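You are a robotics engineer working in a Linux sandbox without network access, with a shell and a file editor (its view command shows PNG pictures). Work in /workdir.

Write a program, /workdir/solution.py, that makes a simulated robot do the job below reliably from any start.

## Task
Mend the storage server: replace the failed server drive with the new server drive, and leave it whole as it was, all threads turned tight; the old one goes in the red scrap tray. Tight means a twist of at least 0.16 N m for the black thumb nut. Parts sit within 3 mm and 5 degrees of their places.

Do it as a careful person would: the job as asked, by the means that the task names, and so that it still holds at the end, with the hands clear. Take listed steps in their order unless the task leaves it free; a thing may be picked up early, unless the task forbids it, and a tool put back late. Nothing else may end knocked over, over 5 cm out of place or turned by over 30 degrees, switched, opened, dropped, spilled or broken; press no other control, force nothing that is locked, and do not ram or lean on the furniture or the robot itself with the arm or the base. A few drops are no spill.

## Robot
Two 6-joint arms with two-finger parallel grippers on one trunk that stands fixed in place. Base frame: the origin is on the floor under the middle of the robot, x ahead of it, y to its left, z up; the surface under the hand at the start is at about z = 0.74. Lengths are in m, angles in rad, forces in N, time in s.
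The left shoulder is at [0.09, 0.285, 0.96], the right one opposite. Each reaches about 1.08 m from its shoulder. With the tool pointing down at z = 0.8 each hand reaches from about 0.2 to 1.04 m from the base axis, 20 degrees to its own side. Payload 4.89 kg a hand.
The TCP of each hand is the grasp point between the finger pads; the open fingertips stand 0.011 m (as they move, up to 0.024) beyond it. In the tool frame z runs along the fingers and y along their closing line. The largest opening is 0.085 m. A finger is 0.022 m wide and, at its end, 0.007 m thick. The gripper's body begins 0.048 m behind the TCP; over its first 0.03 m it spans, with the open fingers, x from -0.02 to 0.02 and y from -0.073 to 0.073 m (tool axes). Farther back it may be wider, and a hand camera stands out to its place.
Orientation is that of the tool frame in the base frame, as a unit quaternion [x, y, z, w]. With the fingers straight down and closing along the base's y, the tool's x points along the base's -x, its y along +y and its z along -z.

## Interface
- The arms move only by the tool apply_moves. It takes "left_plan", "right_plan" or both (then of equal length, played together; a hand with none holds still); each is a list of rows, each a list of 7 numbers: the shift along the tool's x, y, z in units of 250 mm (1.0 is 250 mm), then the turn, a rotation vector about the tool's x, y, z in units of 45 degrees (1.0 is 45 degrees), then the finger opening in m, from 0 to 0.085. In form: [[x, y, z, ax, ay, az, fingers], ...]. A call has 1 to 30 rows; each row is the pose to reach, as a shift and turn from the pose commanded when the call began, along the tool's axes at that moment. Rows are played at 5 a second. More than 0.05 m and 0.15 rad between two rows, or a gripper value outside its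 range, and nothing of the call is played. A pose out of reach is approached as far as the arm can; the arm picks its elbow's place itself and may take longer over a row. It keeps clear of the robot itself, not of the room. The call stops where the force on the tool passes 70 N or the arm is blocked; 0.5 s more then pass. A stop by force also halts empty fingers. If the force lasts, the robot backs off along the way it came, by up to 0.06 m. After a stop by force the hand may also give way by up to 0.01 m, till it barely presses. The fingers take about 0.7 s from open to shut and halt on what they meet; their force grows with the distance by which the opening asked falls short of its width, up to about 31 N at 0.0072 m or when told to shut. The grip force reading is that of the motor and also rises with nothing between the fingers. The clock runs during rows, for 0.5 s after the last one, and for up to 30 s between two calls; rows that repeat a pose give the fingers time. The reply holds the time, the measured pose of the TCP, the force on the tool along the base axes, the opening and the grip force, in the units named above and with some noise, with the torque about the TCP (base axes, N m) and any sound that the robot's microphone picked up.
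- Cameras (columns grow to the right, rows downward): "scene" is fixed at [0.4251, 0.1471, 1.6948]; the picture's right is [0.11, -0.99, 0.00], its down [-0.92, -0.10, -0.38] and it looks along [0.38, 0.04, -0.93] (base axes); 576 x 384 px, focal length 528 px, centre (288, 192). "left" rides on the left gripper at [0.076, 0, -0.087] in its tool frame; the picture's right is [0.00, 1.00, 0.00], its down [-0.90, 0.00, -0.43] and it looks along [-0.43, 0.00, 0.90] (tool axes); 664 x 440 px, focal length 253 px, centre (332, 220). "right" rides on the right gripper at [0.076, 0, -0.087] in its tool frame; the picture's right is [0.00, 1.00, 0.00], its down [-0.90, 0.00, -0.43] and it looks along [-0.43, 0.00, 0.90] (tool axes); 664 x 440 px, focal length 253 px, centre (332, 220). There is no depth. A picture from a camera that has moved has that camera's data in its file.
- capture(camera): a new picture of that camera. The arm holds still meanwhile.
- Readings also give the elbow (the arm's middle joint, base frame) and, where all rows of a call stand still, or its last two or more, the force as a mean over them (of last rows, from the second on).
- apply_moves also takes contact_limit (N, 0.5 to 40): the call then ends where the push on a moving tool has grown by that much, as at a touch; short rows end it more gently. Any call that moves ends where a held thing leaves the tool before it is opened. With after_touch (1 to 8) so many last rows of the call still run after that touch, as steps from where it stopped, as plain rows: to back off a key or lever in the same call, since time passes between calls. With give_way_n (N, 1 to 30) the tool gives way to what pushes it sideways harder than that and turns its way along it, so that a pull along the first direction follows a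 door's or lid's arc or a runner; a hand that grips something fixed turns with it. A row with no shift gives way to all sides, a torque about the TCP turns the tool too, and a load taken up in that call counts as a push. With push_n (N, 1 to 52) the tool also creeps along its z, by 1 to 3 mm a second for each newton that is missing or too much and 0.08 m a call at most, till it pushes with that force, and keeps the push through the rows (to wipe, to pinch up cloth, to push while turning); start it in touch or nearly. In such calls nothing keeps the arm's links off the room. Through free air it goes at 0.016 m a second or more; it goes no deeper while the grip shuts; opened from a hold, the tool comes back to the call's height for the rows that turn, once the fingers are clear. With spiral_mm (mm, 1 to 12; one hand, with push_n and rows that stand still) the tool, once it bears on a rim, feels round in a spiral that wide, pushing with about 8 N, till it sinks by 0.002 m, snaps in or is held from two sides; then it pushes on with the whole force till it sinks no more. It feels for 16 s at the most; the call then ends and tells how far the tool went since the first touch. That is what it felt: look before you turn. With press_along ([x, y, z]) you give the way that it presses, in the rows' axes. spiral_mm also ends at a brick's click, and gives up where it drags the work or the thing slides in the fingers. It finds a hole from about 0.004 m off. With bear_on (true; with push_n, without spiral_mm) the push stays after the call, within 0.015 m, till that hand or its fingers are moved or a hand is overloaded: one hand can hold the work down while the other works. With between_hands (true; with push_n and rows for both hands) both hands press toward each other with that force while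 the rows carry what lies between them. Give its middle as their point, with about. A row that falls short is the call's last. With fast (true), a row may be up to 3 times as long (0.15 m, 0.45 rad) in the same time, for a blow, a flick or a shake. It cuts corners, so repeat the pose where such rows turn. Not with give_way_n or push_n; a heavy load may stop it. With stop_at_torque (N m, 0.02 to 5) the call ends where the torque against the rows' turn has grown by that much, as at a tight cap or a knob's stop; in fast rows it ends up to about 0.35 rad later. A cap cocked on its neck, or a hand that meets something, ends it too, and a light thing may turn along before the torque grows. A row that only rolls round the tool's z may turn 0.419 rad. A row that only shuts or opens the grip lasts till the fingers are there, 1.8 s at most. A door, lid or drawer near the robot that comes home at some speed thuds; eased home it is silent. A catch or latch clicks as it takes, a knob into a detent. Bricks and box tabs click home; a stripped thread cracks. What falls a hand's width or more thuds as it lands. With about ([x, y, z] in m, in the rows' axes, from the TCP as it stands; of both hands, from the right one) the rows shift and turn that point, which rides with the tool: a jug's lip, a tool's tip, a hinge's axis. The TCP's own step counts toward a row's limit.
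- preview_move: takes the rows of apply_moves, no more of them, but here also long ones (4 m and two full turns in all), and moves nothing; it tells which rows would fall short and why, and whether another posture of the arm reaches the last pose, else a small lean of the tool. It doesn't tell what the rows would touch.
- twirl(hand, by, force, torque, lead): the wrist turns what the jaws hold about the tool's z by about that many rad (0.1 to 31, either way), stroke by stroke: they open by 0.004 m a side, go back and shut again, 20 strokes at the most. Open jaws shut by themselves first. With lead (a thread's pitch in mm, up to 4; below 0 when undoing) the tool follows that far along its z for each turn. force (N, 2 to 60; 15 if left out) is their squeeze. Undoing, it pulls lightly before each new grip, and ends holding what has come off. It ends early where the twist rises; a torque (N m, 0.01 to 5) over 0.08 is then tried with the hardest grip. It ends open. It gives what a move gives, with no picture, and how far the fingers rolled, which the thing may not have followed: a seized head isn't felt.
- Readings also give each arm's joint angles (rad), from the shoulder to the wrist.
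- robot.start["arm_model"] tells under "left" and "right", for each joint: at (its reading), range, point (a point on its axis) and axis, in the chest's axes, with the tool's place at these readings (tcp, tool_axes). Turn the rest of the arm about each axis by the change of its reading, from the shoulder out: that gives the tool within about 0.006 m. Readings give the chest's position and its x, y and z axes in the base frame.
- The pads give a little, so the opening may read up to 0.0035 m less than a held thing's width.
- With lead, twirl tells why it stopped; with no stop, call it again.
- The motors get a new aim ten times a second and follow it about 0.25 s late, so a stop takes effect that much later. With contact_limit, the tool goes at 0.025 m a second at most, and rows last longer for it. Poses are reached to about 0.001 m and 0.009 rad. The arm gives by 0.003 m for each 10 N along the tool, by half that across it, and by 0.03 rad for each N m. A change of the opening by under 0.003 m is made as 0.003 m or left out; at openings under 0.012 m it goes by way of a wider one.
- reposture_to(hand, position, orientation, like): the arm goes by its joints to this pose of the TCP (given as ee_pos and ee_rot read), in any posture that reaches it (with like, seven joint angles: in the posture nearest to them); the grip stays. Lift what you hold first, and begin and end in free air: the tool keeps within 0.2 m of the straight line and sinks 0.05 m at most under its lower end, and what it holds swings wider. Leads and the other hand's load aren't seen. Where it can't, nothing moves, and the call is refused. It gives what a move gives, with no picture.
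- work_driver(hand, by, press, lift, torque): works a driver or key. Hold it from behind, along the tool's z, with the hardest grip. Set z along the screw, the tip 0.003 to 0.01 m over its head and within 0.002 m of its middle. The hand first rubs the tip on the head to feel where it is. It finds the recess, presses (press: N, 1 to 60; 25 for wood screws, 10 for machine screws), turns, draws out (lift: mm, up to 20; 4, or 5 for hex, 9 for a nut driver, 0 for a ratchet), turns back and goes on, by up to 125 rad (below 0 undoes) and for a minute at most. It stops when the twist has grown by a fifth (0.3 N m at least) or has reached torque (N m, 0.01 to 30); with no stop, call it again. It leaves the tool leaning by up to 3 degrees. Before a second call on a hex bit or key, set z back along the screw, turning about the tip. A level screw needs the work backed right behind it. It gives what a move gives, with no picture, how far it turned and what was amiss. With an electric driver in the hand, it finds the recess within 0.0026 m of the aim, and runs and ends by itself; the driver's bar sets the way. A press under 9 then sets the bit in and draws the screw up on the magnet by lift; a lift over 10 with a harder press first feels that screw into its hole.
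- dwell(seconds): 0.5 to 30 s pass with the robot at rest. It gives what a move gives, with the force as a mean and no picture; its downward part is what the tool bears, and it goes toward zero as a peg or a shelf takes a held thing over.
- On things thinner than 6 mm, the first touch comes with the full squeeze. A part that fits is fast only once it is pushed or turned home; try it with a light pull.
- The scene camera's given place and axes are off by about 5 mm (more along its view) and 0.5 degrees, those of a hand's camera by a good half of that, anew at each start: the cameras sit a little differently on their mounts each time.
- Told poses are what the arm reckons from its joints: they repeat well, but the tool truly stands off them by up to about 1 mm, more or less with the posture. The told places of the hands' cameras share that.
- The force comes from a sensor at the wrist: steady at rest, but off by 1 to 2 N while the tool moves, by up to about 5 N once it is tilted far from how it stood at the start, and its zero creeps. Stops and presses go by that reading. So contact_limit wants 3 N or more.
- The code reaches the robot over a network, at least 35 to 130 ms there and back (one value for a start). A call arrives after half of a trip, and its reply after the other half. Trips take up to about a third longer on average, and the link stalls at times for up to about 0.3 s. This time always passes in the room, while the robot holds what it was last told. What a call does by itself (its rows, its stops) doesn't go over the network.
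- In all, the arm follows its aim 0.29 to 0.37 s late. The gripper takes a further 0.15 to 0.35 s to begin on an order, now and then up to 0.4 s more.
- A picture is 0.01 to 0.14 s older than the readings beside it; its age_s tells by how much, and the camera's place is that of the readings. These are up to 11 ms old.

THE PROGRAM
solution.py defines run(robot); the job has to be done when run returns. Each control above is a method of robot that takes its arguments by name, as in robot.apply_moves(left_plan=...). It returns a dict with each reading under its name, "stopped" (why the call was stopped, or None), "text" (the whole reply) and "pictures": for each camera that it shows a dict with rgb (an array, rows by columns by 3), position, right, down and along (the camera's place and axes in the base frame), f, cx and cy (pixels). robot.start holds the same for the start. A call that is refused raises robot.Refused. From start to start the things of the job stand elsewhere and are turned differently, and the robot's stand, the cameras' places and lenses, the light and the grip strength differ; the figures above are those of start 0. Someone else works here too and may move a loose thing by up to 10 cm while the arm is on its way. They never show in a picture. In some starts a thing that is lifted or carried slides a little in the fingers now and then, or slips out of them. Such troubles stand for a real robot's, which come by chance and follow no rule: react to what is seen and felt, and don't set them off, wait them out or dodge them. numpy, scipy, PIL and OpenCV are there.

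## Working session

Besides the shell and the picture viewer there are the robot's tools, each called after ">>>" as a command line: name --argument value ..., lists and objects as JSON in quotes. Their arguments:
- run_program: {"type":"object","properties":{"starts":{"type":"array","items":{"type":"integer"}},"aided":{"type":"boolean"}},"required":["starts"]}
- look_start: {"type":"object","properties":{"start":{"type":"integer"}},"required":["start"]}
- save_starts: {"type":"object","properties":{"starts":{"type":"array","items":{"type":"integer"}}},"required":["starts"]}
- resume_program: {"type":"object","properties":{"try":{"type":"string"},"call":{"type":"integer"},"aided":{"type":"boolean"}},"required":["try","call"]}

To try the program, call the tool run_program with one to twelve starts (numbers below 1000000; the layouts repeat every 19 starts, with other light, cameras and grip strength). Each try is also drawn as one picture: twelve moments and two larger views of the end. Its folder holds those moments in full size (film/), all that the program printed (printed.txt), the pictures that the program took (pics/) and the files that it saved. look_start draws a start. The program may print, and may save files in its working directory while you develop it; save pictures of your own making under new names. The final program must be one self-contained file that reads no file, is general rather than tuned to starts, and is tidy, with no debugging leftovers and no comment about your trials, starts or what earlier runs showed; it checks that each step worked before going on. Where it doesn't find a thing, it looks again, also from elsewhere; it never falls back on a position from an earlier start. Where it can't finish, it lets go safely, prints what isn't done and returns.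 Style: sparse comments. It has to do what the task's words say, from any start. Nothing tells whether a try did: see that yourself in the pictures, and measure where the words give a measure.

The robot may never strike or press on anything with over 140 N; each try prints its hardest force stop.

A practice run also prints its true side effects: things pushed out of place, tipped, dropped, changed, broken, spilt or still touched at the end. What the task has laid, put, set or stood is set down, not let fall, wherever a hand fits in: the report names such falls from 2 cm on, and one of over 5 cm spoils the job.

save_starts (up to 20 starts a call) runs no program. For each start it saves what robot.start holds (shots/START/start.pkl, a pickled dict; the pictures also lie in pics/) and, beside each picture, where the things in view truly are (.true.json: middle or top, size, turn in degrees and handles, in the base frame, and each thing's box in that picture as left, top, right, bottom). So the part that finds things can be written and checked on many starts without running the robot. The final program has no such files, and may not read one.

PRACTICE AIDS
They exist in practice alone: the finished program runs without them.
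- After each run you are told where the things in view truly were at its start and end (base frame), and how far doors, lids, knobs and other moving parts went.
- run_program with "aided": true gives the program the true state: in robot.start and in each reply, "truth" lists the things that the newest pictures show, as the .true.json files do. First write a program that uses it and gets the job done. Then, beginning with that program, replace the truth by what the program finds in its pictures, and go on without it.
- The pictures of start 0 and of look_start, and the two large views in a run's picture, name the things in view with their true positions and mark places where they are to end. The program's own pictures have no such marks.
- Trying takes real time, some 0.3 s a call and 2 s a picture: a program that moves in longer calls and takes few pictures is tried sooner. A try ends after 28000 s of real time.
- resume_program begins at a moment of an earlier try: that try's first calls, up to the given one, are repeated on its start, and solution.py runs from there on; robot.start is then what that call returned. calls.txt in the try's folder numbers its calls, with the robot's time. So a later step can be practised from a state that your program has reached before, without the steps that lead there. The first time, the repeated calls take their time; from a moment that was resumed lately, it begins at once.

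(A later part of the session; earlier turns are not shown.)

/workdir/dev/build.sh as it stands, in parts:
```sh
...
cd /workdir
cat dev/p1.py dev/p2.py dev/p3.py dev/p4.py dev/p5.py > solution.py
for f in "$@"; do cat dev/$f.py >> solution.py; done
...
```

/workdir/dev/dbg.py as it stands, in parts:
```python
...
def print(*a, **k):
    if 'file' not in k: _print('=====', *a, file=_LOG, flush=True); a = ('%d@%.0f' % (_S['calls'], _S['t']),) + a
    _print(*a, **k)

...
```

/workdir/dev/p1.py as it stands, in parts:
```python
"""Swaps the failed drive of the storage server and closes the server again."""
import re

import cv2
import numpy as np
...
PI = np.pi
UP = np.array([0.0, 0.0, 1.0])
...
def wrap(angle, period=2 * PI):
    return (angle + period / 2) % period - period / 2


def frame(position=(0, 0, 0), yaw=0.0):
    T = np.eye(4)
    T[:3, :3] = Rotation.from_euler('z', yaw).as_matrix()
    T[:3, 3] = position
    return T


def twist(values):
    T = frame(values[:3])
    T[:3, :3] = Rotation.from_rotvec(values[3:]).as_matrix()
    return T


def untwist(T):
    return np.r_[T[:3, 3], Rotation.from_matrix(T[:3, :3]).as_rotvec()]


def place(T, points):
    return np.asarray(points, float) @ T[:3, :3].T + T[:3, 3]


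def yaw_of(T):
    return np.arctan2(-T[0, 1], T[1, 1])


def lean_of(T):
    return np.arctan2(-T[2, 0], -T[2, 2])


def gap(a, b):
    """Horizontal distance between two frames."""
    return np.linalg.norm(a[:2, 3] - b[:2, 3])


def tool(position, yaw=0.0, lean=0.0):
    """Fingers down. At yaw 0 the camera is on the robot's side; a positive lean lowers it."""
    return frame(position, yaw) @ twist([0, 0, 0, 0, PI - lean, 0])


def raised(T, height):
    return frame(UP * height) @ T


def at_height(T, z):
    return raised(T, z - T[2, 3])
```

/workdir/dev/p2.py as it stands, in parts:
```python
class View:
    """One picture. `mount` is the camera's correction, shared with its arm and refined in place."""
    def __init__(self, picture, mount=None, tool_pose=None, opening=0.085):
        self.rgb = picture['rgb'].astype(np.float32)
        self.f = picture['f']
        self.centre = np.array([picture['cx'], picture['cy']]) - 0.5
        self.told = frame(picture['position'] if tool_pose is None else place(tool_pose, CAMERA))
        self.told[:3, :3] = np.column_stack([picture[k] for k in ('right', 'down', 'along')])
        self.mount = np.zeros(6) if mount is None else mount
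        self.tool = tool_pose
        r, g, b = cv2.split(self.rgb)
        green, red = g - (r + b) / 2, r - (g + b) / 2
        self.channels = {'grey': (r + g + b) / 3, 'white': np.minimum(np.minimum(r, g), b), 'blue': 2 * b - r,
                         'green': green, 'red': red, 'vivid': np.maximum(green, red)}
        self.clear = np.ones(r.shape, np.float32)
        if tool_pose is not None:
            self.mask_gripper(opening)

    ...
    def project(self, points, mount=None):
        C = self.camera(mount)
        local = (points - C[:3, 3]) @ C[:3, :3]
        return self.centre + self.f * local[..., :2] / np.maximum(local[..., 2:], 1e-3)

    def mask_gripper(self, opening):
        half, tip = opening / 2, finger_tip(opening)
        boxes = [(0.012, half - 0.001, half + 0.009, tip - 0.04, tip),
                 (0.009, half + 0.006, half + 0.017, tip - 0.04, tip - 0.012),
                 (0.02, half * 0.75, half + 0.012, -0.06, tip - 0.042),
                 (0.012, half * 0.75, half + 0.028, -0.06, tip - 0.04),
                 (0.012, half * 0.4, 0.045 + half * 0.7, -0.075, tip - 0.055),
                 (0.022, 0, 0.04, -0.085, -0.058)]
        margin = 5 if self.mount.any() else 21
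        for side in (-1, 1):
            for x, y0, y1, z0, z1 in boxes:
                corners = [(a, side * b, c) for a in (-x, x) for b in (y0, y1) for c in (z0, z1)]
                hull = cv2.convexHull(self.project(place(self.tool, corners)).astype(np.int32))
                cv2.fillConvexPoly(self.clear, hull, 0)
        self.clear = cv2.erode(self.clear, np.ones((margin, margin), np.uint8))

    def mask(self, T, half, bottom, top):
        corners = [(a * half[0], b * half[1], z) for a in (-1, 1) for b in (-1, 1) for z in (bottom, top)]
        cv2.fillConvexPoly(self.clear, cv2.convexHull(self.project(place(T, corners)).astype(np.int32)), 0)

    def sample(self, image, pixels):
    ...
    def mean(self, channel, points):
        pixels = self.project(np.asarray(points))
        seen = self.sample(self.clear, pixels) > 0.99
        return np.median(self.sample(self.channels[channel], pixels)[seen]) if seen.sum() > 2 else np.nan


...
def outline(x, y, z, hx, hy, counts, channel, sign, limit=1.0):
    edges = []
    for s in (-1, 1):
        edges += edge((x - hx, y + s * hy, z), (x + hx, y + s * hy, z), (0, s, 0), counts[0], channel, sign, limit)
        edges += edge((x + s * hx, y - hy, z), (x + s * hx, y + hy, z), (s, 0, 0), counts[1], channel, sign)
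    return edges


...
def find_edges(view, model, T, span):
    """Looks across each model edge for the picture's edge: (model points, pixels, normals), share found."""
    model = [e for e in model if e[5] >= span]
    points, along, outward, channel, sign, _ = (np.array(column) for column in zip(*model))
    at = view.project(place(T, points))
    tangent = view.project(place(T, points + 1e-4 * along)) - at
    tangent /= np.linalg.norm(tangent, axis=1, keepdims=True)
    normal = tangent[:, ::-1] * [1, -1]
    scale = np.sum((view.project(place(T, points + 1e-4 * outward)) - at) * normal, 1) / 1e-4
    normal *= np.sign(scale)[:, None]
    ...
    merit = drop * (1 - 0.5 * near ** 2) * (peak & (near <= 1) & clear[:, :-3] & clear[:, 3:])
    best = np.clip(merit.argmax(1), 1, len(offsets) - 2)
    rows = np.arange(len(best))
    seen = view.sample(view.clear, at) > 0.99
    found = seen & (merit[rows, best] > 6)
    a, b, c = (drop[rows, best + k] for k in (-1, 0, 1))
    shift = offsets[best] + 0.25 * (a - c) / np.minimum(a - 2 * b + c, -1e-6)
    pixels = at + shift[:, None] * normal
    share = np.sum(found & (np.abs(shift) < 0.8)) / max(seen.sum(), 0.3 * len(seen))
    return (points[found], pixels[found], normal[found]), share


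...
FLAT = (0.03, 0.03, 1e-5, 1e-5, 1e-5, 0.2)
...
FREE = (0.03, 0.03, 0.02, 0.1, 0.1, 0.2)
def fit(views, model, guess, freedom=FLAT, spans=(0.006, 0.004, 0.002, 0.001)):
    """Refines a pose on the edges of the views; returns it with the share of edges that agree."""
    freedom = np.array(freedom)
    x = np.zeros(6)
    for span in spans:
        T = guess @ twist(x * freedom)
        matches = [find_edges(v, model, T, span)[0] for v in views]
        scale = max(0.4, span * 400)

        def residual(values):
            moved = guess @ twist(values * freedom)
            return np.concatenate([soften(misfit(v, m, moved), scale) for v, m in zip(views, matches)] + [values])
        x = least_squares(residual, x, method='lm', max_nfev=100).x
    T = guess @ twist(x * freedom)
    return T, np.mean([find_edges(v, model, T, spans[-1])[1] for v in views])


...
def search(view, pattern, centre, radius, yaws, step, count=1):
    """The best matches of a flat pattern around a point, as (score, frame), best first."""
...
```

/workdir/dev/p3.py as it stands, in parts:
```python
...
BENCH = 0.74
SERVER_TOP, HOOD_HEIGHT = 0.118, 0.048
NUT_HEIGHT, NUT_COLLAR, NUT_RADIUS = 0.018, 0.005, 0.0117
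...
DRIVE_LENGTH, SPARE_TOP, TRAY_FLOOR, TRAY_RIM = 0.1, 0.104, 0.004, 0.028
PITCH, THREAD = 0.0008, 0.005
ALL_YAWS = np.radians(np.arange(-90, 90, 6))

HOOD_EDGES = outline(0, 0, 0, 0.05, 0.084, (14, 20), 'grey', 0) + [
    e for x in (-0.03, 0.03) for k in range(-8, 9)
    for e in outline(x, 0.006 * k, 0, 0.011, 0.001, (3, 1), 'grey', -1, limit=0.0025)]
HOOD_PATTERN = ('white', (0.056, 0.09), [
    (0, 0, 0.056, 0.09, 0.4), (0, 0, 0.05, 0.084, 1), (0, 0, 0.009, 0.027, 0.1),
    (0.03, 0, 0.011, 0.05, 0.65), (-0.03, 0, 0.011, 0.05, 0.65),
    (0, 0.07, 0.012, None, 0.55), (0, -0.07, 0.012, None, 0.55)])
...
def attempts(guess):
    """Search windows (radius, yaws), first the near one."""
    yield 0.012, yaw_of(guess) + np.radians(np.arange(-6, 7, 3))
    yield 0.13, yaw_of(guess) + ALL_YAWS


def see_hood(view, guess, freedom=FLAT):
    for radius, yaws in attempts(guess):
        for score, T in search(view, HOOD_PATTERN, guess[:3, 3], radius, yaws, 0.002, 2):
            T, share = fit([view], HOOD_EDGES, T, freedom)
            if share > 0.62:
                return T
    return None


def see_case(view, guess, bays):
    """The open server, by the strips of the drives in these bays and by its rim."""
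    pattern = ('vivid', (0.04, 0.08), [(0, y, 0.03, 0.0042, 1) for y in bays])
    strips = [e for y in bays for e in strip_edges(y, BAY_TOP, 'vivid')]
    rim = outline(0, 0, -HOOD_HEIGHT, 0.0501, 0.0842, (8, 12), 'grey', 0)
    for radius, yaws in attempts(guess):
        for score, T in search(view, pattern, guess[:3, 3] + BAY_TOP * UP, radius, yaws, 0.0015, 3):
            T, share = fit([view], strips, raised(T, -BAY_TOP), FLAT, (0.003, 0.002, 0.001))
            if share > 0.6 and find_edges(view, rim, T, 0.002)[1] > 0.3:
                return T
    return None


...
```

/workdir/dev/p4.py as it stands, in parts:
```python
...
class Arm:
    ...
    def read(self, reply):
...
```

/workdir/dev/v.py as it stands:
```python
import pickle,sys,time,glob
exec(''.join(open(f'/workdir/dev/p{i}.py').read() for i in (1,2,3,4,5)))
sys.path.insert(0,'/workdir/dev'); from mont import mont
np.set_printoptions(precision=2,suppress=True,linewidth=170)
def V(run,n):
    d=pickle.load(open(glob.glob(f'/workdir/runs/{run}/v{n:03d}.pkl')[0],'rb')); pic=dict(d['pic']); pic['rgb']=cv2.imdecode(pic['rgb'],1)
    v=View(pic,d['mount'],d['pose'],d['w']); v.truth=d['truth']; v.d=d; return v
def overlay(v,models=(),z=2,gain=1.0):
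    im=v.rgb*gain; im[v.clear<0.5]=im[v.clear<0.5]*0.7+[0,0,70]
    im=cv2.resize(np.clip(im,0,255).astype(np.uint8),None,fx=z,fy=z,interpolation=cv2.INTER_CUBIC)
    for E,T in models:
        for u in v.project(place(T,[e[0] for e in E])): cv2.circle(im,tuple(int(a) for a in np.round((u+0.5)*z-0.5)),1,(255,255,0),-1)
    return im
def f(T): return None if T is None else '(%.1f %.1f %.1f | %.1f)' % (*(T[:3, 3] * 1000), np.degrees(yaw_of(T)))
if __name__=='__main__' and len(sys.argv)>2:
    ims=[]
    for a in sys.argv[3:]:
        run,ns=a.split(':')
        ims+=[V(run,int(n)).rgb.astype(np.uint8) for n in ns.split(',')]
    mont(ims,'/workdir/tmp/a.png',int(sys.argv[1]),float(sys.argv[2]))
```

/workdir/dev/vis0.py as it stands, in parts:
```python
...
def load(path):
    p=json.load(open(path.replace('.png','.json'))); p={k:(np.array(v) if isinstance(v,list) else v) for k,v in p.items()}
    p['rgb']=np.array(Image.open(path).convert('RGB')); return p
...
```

View /workdir/tmp/a.png

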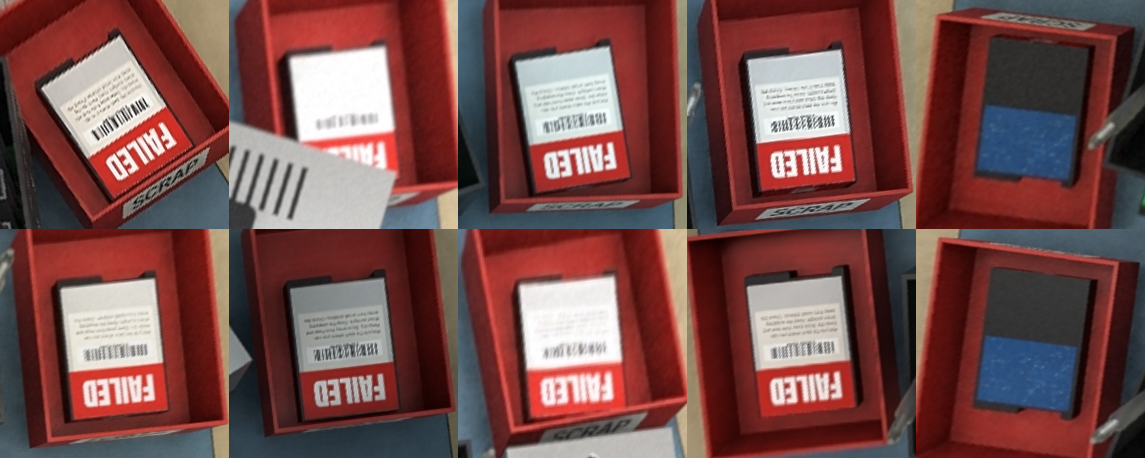

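```bash
cd /workdir && mkdir -p dev/old && cp dev/p?.py dev/old/ && python3 - <<'E'
import re
def sub(f,a,b,n=1):
    s=open(f).read(); assert s.count(a)>=1,(f,a); open(f,'w').write(s.replace(a,b) if n==0 else s.replace(a,b,n))
p1,p2,p3='dev/p1.py','dev/p2.py','dev/p3.py'
sub(p1,"import re\n\nimport cv2","from collections import namedtuple\n\nimport cv2")
open(p1,'a').write('''

def tilt_of(T):
    return np.arccos(np.clip(T[2, 2], -1, 1))


def corners(T, part, margin=0.0):
    x, y = np.add(part.half, margin)
    return place(T, [(a, b, c) for a in (-x, x) for b in (-y, y) for c in (part.bottom - margin, part.top + margin)])
''')
sub(p2,"""        self.channels = {'grey': (r + g + b) / 3, 'white': np.minimum(np.minimum(r, g), b), 'blue': 2 * b - r,
""","""        white = self.rgb.min(-1)
        self.channels = {'grey': (r + g + b) / 3, 'white': white, 'lit': 2 * self.rgb.max(-1) - white,
""")
sub(p2,"""    def mask(self, T, half, bottom, top):
        corners = [(a * half[0], b * half[1], z) for a in (-1, 1) for b in (-1, 1) for z in (bottom, top)]
        cv2.fillConvexPoly(self.clear, cv2.convexHull(self.project(place(T, corners)).astype(np.int32)), 0)
""","""    def mask(self, points):
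        cv2.fillConvexPoly(self.clear, cv2.convexHull(self.project(points).astype(np.int32)), 0)
""")
sub(p2,"""                corners = [(a, side * b, c) for a in (-x, x) for b in (y0, y1) for c in (z0, z1)]
                hull = cv2.convexHull(self.project(place(self.tool, corners)).astype(np.int32))
                cv2.fillConvexPoly(self.clear, hull, 0)
""","""                self.mask(place(self.tool, [(a, side * b, c) for a in (-x, x) for b in (y0, y1) for c in (z0, z1)]))
""")
sub(p2,'''    """Looks across each model edge for the picture's edge: (model points, pixels, normals), share found."""''',
'''    """Looks across each model edge for the picture's edge; also counts the edges that agree and those in view."""''')
sub(p2,"""    share = np.sum(found & (np.abs(shift) < 0.8)) / max(seen.sum(), 0.3 * len(seen))
    return (points[found], pixels[found], normal[found]), share
""","""    return (points[found], pixels[found], normal[found]), np.sum(found & (np.abs(shift) < 0.8)), seen.sum()


def agreement(view, model, T, span=0.001):
    _, good, seen = find_edges(view, model, T, span)
    return good / max(seen, 0.25 * len(model))


def support(view, model, T):
    _, good, seen = find_edges(view, model, T, 0.001)
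    return 2 * good - seen
""")
sub(p2,"np.mean([find_edges(v, model, T, spans[-1])[1] for v in views])","np.mean([agreement(v, model, T, spans[-1]) for v in views])")
sub(p3,"find_edges(view, rim, T, 0.002)[1] > 0.3","agreement(view, rim, T, 0.002) > 0.3")
sub(p3,"'blue'","'lit'",0)
sub(p3,"""ALL_YAWS = np.radians(np.arange(-90, 90, 6))
""","""VENT_PITCH = 0.006
ALL_YAWS = np.radians(np.arange(-90, 90, 6))

Part = namedtuple('Part', 'name half bottom top')
NUT = Part('nut', (NUT_RADIUS, NUT_RADIUS), 0, NUT_HEIGHT)
HOOD = Part('hood', (0.05, 0.084), -HOOD_HEIGHT, 0)
FAILED = Part('failed drive', (0.035, 0.005), -DRIVE_LENGTH, 0)
SPARE = FAILED._replace(name='new drive')
""")
sub(p3,"outline(x, 0.006 * k,","outline(x, VENT_PITCH * k,")
sub(p3,"""        for score, T in search(view, HOOD_PATTERN, guess[:3, 3], radius, yaws, 0.002, 2):
            T, share = fit([view], HOOD_EDGES, T, freedom)
            if share > 0.62:
                return T
""","""        found = [T for _, T in search(view, HOOD_PATTERN, guess[:3, 3], radius, yaws, 0.002, 2)]
        for T in [guess] + found if radius < 0.05 else found:
            T = fit([view], HOOD_EDGES, T, freedom)[0]
            # The vents repeat, so the fit may have caught the wrong ones.
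            T = max((T @ frame((0, k * VENT_PITCH, 0)) for k in range(-9, 10)),
                    key=lambda T: support(view, HOOD_EDGES, T))
            T, share = fit([view], HOOD_EDGES, T, freedom, (0.002, 0.001))
            if share > 0.7:
                return T
""")
E
cat > dev/t8.py <<'E'
exec(open('/workdir/dev/v.py').read().split("if __name__")[0])
import os
from multiprocessing import Pool
def cases():
    for d in sorted(glob.glob('/workdir/runs/01[57]_start*')):
        L=open(d+'/log.txt').read().split('\n')
        for i,l in enumerate(L):
            if 'LOOK' in l and any('see_hood' in m for m in L[i+1:i+3]) and not any('calibrate' in m for m in L[i-1:i]):
                yield os.path.basename(d), int(l.split('LOOK v')[1][:3])
def one(c):
    v=V(*c); h=[t for t in v.truth if t['name']=='server hood']
    if not h or not v.mount.any(): return None
    h=h[0]; T=frame(np.array(h['centre'])+(0,0,0.014),np.radians(h['yaw']+90))
    if abs(T[2,3]-.858)>.002 and abs(T[2,3]-.788)>.002: return None
    if 0.02<v.d['w']<0.027: v.mask(corners(frame(v.tool[:3,3]-.026*UP,yaw_of(v.tool)),NUT,.002))
    rng=np.random.default_rng(c[1]); out=[]
    for r in (0.001,0.008,0.07):
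        a=rng.uniform(0,7); g=T@frame((r*np.cos(a),r*np.sin(a),0),rng.normal()*r*3)
        F=see_hood(v,g); out.append(np.nan if F is None else gap(F,T)*1000)
        if r==0.001: sh=0 if F is None else agreement(v,HOOD_EDGES,F); F0=F
    F=see_hood(v,T@twist([.002,-.002,.008,.04,-.03,.02]),FREE)
    return c,out,[sh]+([np.nan]*3 if F is None or F0 is None else [gap(F,F0)*1000,(F[2,3]-T[2,3])*1000,np.degrees(tilt_of(F))])
if __name__=='__main__':
    t=time.time(); R=[r for r in Pool(2).map(one,list(cases())) if r]
    print(len(R),time.time()-t, np.nanmedian([r[1] for r in R],0)); print(np.nanpercentile([r[2] for r in R],[0,5,50,95,100],axis=0))
    for c,o,e in R:
        if not np.all(np.array(o)<2) or not abs(e[2])<2: print(c,np.round(o,1),np.round(e,2))
E
python3 dev/t8.py
```

```text
191 58.9318425655365 [0.79 0.81 0.83]
[[ 0.85  0.01 -1.34  0.01]
 [ 0.9   0.02 -0.96  0.04]
 [ 0.96  0.18 -0.14  0.2 ]
 [ 1.    0.55  1.02  0.7 ]
 [ 1.   11.93  4.74  7.93]]
('015_start3', 16) [0.1 0.1 0.1] [0.93  nan  nan  nan]
('015_start3', 38) [1.2 1.2 1.2] [0.97  nan  nan  nan]
('015_start3', 42) [1.4 1.4 1.4] [0.95  nan  nan  nan]
('015_start3', 44) [1.2 1.2 1.2] [0.93  nan  nan  nan]
('015_start3', 46) [1.1 1.1 1.1] [0.98  nan  nan  nan]
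('015_start3', 47) [1.2 1.2 1.2] [0.95  nan  nan  nan]
('015_start3', 49) [1.2 1.2 1.2] [0.93  nan  nan  nan]
('015_start3', 51) [1.2 1.2 1.2] [0.95  nan  nan  nan]
('015_start4', 31) [ 0.9  0.9 17.5] [ 1.    0.13 -0.34  0.3 ]
('015_start8', 18) [1. 1. 1.] [0.95  nan  nan  nan]
('015_start8', 36) [ 0.6  0.6 17.8] [ 0.94  0.31 -0.82  0.18]
('017_start1', 15) [0.6 0.6 0.6] [0.96 0.43 4.69 7.93]
('017_start1', 42) [0.6 0.6 0.6] [0.89  nan  nan  nan]
('017_start1', 43) [0.8 0.8 nan] [0.93  nan  nan  nan]
('017_start1', 46) [0.7 0.7 nan] [0.91  nan  nan  nan]
('017_start1', 48) [0.5 0.5 0.5] [0.98  nan  nan  nan]
('017_start1', 49) [0.8 0.8 5.8] [0.97  nan  nan  nan]
('017_start1', 50) [0.9 0.9 nan] [0.88  nan  nan  nan]
('017_start1', 52) [0.6 0.6 0.6] [0.96  nan  nan  nan]
('017_start1', 53) [0.7 0.7 nan] [0.97  nan  nan  nan]
('017_start1', 56) [0.6 0.6 0.6] [0.9 nan nan nan]
('017_start1', 57) [0.5 0.5 nan] [0.95  nan  nan  nan]
('017_start1', 59) [0.7 0.7 0.7] [0.93  nan  nan  nan]
('017_start1', 60) [0.9 0.9 nan] [0.96  nan  nan  nan]
('017_start1', 62) [1.  1.  5.7] [0.98 0.46 0.68 0.25]
('017_start10', 39) [0.9 0.9 0.9] [0.88  nan  nan  nan]
('017_start10', 41) [0.1 0.1 0.1] [0.88  nan  nan  nan]
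('017_start10', 45) [0.6 0.6 0.6] [0.95  nan  nan  nan]
('017_start13', 16) [1. 1. 1.] [0.98 0.09 2.17 3.99]
('017_start13', 43) [0.4 0.4 0.4] [0.94  nan  nan  nan]
('017_start14', 16) [0.4 0.4 0.4] [0.99  nan  nan  nan]
('017_start15', 41) [0.2 0.2 0.2] [0.96  nan  nan  nan]
('017_start15', 45) [0.4 0.4 0.4] [0.91  nan  nan  nan]
('017_start16', 16) [1.5 1.5 1.5] [0.92  nan  nan  nan]
('017_start16', 31) [ 1.1  1.1 18.7] [ 0.96  0.24 -0.71  0.34]
('017_start16', 38) [1.8 1.8 1.8] [0.96  nan  nan  nan]
('017_start16', 39) [1.4 1.4 1.4] [0.97  nan  nan  nan]
('017_start16', 40) [1.4 1.4 1.4] [0.96  nan  nan  nan]
('017_start16', 42) [1.6 1.6 1.6] [0.96  nan  nan  nan]
('017_start16', 44) [1.3 6.5 1.3] [0.97  nan  nan  nan]
('017_start16', 47) [ 1.5  1.5 59.5] [0.99 0.03 0.1  0.25]
('017_start16', 48) [1.5 6.5 1.5] [0.96 0.27 0.44 0.17]
('017_start16', 49) [ 1.4  1.4 19.3] [0.99 0.06 0.23 0.27]
('017_start16', 50) [ 1.4  1.4 28.8] [0.97  nan  nan  nan]
('017_start16', 52) [1.5 6.5 1.5] [0.96  nan  nan  nan]
('017_start16', 55) [1.5 1.5 1.5] [0.96  nan  nan  nan]
('017_start16', 56) [1.5 1.5 1.5] [0.97  nan  nan  nan]
('017_start16', 57) [1.3 1.3 1.3] [0.96  nan  nan  nan]
('017_start17', 16) [1.2 1.2 1.2] [0.96 0.6  4.74 7.6 ]
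('017_start17', 36) [ 0.1  0.1 17.9] [ 1.    0.19 -0.7   0.31]
('017_start17', 44) [0.6 6.1 0.6] [ 0.93 11.93 -0.15  0.27]
('017_start17', 48) [1.1 5.1 1.1] [0.9  0.79 1.22 0.26]
('017_start2', 31) [ 1.   1.  12.6] [1.   0.02 0.05 0.18]
('017_start5', 40) [0.4 4.  0.4] [0.96 0.23 3.5  7.32]
```

```bash
cd /workdir && python3 - <<'E'
s=open('dev/p3.py').read()
a=s.index('def see_hood'); b=s.index('def see_case')
s=s[:a]+'''def fit_hood(view, T, freedom):
    T, share = fit([view], HOOD_EDGES, T, freedom)
    for _ in range(3):
        # The vents repeat, so the fit may have caught the wrong ones.
        shift = max(range(-12, 13), key=lambda k: support(view, HOOD_EDGES, T @ frame((0, k * VENT_PITCH, 0))))
        if shift == 0:
            break
        T, share = fit([view], HOOD_EDGES, T @ frame((0, shift * VENT_PITCH, 0)), freedom, (0.002, 0.001))
    return T, share


def see_hood(view, guess, freedom=FLAT):
    best, most = fit_hood(view, guess, freedom)
    for radius, yaws in attempts(guess):
        if most > 0.86:
            break
        for _, T in search(view, HOOD_PATTERN, guess[:3, 3], radius, yaws, 0.002, 2):
            T, share = fit_hood(view, T, freedom)
            if share > most:
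                best, most = T, share
    return best if most > 0.75 else None


'''+s[b:]
open('dev/p3.py','w').write(s)
E
sed -i 's/or not abs(e\[2\])<2: print/: print/' dev/t8.py; python3 dev/t8.py
```

```text
191 67.23815679550171 [0.79 0.79 0.8 ]
[[ 0.85  0.01 -1.32  0.01]
 [ 0.9   0.02 -0.94  0.04]
 [ 0.96  0.21 -0.1   0.21]
 [ 1.    0.78  1.11  0.44]
 [ 1.    1.03  1.34  4.35]]
('017_start1', 43) [0.8 0.8 nan] [0.94 1.03 1.34 0.27]
('017_start1', 46) [0.7 0.7 nan] [0.91 0.94 1.23 0.3 ]
('017_start1', 53) [0.7 0.7 nan] [0.97  nan  nan  nan]
('017_start1', 57) [0.5 0.5 nan] [0.95 0.9  1.19 0.32]
```

```bash
cd /workdir && cat > dev/p4.py <<'E'


SHUT, WIDE = 0.0, 0.085
SAFE, CLEAR, HIGH = BENCH + 0.19, BENCH + 0.146, BENCH + 0.27
SEEK = [(0, 0, 0)] + [(r * np.cos(a), r * np.sin(a), 0) for r, count in ((0.0012, 6), (0.0024, 12))
                      for a in np.linspace(0, 2 * PI, count, endpoint=False)]


class Trouble(Exception):
    """A step did not work; it may be tried again."""


def hand_spheres(pose, opening):
    """The hand as spheres: centres and radii."""
    half = opening / 2
    spheres = [(0, 0, -0.07, 0.022), (0, 0, -0.14, 0.056), (0, 0, -0.19, 0.056), (0, 0, -0.24, 0.06),
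               (0.08, 0, -0.1, 0.03)]
    spheres += [(0.044 * np.cos(a), 0.044 * np.sin(a), -0.095, 0.012) for a in np.arange(16) * PI / 8]
    for side in (-1, 1):
        spheres += [(0, side * (half + 0.002), 0.008, 0.012), (0, side * (half + 0.006), -0.015, 0.014),
                    (0, side * (half + 0.012), -0.04, 0.018), (0, side * (0.025 + 0.7 * half), -0.065, 0.02)]
    spheres = np.array(spheres)
    return place(pose, spheres[:, :3]), spheres[:, 3]


def clearance(pose, opening, boxes):
    """Least distance between the hand and upright boxes (frame, half size, top)."""
    centres, radii = hand_spheres(pose, opening)
    least = np.inf
    for T, size, top in boxes:
        local = (centres[:, :2] - T[:2, 3]) @ frame(yaw=yaw_of(T))[:2, :2]
        beyond = np.maximum(np.column_stack([np.abs(local) - size, centres[:, 2] - top]), 0)
        least = min(least, np.min(np.linalg.norm(beyond, axis=1) - radii))
    return least


def delivering(target, held, point=(0, 0, 0)):
    """The tool pose that brings a thing, held at `held` in the tool's frame, to the target."""
    pose = target @ np.linalg.inv(held)
    pose = tool((0, 0, 0), yaw_of(pose), lean_of(pose))
    pose[:3, 3] = place(target, point) - place(pose @ held, point)
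    return pose


class Arm:
    def __init__(self, robot, hand):
        self.robot, self.hand = robot, hand
        self.side = 1 if hand == 'left' else -1
        self.shoulder = np.array([0.06, 0.42 * self.side, 0.96])
        self.rest = tool((0.45, 0.47 * self.side, 1.1))
        self.mount = np.zeros(6)
        self.opening, self.heard = WIDE, ''
        self.load = self.held = self.gauge = self.lost = None
        self.read(robot.start)

    def read(self, reply):
        self.pose = frame(reply[self.hand + '_ee_pos'])
        self.pose[:3, :3] = Rotation.from_quat(reply[self.hand + '_ee_rot']).as_matrix()
        self.aim = self.pose
        self.width = reply[self.hand + '_gripper_width']
        self.squeeze = reply[self.hand + '_grip_force']
        self.heard += ' '.join(line for line in reply.get('text', '').splitlines() if line.startswith('heard'))
        stopped = reply.get('stopped') or ''
        if self.load and (self.width < 0.5 * self.gauge or 'left the tool' in stopped):
            self.lost, self.load = (self.load, self.pose @ self.held), None
            raise Trouble(f'the {self.lost[0].name} slipped out of the fingers')
        return stopped

    @property
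    def height(self):
        return self.pose[2, 3]

    def wrist(self, pose):
        """The wrist's place seen from the shoulder, and the azimuth of the arm's plane."""
        v = pose[:3, 3] - 0.242 * pose[:3, 2] - self.shoulder
        return v, np.arctan2(v[1], v[0]) + self.side * np.arcsin(0.134 / max(np.hypot(v[0], v[1]), 0.14))

    def yaw(self, pose):
        azimuth = self.wrist(pose)[1]
        return azimuth + wrap(yaw_of(pose) - azimuth)

    def slack(self, pose):
        """How much farther the arm could stretch at this pose."""
        v, azimuth = self.wrist(pose)
        normal = np.array([-np.sin(azimuth), np.cos(azimuth), 0])
        link = np.cross(pose[:3, 2], normal)
        v = v - 0.1 * link / np.linalg.norm(link)
        return 0.817 - np.linalg.norm(v - normal * (v @ normal))

    def ease(self, poses):
        if any(abs(self.yaw(pose) - self.wrist(pose)[1]) > 2.93 for pose in poses):
            return -1.0
        return min(self.slack(pose) for pose in poses)

    def within(self, pose):
        """The pose, drawn towards the shoulder as far as reach demands."""
        pose = pose.copy()
        while self.slack(pose) < 0.006 and gap(pose, frame(self.shoulder)) > 0.3:
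            pose[:2, 3] += 0.002 * (self.shoulder[:2] - pose[:2, 3]) / gap(pose, frame(self.shoulder))
        return pose

    def play(self, poses, **options):
        rows = []
        for pose in poses:
            step = untwist(np.linalg.inv(self.aim) @ pose)
            rows.append([float(v) for v in (*step[:3] / 0.25, *step[3:] / (PI / 4), self.opening)])
        stopped = self.read(self.robot.apply_moves(**{self.hand + '_plan': rows}, **options))
        # Rows count from the commanded pose, of which the reading is only a rough measure.
        error = untwist(np.linalg.inv(poses[-1]) @ self.pose)
        if not stopped and 'push_n' not in options and np.linalg.norm(error[:3]) < 0.003:
            self.aim = poses[-1] @ twist(0.3 * error)
        return stopped

    def line(self, target, step):
        start = np.r_[self.aim[:3, 3], self.yaw(self.aim), lean_of(self.aim)]
        change = np.r_[target[:3, 3], self.yaw(target), lean_of(target)] - start
        count = int(np.ceil(max(np.linalg.norm(change[:3]) / step, np.linalg.norm(change[3:]) / 0.13, 1)))
        return [tool(v[:3], *v[3:]) for v in start + change * np.arange(1, count + 1)[:, None] / count]

    def move(self, target, step=0.04, limit=None, loose=False):
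        """Goes straight to the target, or as straight as reach allows if loose; returns whether a touch ended it."""
        options = {'contact_limit': limit} if limit else {}
        short = 0
        while short < 3:
            poses = [self.within(pose) if loose else pose for pose in self.line(target, step)]
            last = len(poses) <= 22
            stopped = self.play(poses[:22] + poses[-1:] * (2 if last and not limit else 0), **options)
            if limit and 'as much as was asked' in stopped:
                return True
            if stopped:
                raise Trouble(f'the {self.hand} arm was stopped')
            if np.linalg.norm(self.pose[:3, 3] - poses[:22][-1][:3, 3]) > 0.004:
                short += 1
            elif last:
                return False
        raise Trouble(f'the {self.hand} arm fell short')

    def align(self, target):
        for _ in range(3):
            self.move(target)
            if gap(self.pose, target) < 0.0005:
                return

    def lower(self, target):
        """Goes to a pose where nothing should be in the way, feeling for what is."""
        for _ in range(2):
            if not self.move(target, 0.004, limit=5) or self.height < target[2, 3] + 0.002:
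                return
            self.move(raised(self.aim, 0.004))
        raise Trouble('something is in the way')

    def touch(self, target, beyond=0.008):
        """Goes down slowly till it bears; returns how far above the target that was."""
        if not self.move(raised(target, -beyond), 0.0015, limit=4):
            return -np.inf
        return self.height - target[2, 3]

    def seek(self, target, lift, tolerance, beyond):
        """Lowers the load to the target, trying round about it for as long as it catches higher up."""
        for offset in SEEK:
            pose = frame(offset) @ target
            self.align(raised(pose, lift))
            above = self.touch(pose, beyond)
            if above < tolerance:
                return above
            lift = above + 0.004
            self.move(raised(self.aim, 0.004))
        raise Trouble(f'the {self.load.name} does not go into its place')

    def cruising(self, pose):
        """The height at which the hand and its load clear everything on the bench."""
        if not self.load:
            return SAFE
        return max(SAFE, CLEAR + pose[2, 3] - corners(pose @ self.held, self.load)[:, 2].min())

    def rise(self, height=0.0):
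        height = max(height, self.cruising(self.aim))
        if self.height < height - 0.003:
            self.move(at_height(self.aim, height), 0.02, loose=True)

    def travel(self, target):
        """Goes over everything to the target, or to above it."""
        height = max(self.cruising(target), self.cruising(tool(target[:3, 3], 0, lean_of(self.aim))))
        self.rise(height)
        self.move(at_height(target, max(height, target[2, 3])), 0.025 if self.load else 0.035, loose=True)

    def park(self):
        if gap(self.pose, self.rest) > 0.01:
            self.travel(self.rest)

    def jaws(self, opening):
        self.opening, self.load = opening, None
        self.play([self.aim] * 2)

    def hold(self, part, T):
        self.load, self.held, self.gauge = part, np.linalg.inv(self.pose) @ T, self.width

    def grasp(self, part, T, width, tolerance=0.0035):
        opening = self.opening
        self.jaws(SHUT)
        if abs(self.width - width) > tolerance:
            self.jaws(opening)
            raise Trouble(f'the fingers missed the {part.name}')
        self.hold(part, T)

    def twirl(self, by, **options):
        """Turns a nut along its thread; returns why that stopped and how far the fingers rolled."""
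        reply = self.robot.twirl(hand=self.hand, by=by, force=30, lead=float(np.sign(by)) * PITCH * 1000, **options)
        stopped = self.read(reply)
        self.opening = SHUT if self.squeeze > 5 else self.width
        return stopped, abs(float(reply.get('fingers rolled', 0.0)))

    def look(self, at_load=False):
        picture = self.robot.capture(camera=self.hand)['pictures'][self.hand]
        view = View(picture, self.mount, self.pose, self.width)
        if self.load and not at_load:
            view.mask(corners(self.pose @ self.held, self.load, 0.003))
        return view
E
grep -h "fingers rolled" runs/016*/printed.txt | head -3; tail -c 600 runs/016*/printed.txt | head -3 | cut -c1-100; grep -o "\['stopped'.*" runs/016*/printed.txt | head -1; grep -h "twirl<unscrew" runs/017_start5/log.txt | cut -c90-260
```

```text
fingers rolled: 2.496
stopped: the twist at the wrist rose to the torque asked for [-101.0] the twist at the wrist rose to the torque asked for ['stopped', 'text', 'time', 'chest position', 'chest axes', 'fingers rolled', 'strokes', 'truth', 'pictures']
fingers rolled: 0.0
, 'strokes', 'truth', 'pictures']
0]]
fingers rolled: 0.0
['stopped', 'text', 'time', 'chest position', 'chest axes', 'fingers rolled', 'strokes', 'truth', 'pictures']
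5.2 g 0 fingers rolled: -11.711
.2 g 0 fingers rolled: -12.566
.2 g 0 fingers rolled: -12.566
.2 g 34 HELD b nut [ 0.  0. 17.] tilt 1 fingers rolled: -3.142 stopped: it has come off its thread and is still held
35.2 g 0 fingers rolled: -12.409
35.6 g 0 fingers rolled: -12.566
35.6 g 0 fingers rolled: -12.566
23.2 g 34 HELD b nut [-0. -1. 19.] tilt 2 fingers rolled: -3.142 stopped: it has come off its thread and is still held
```

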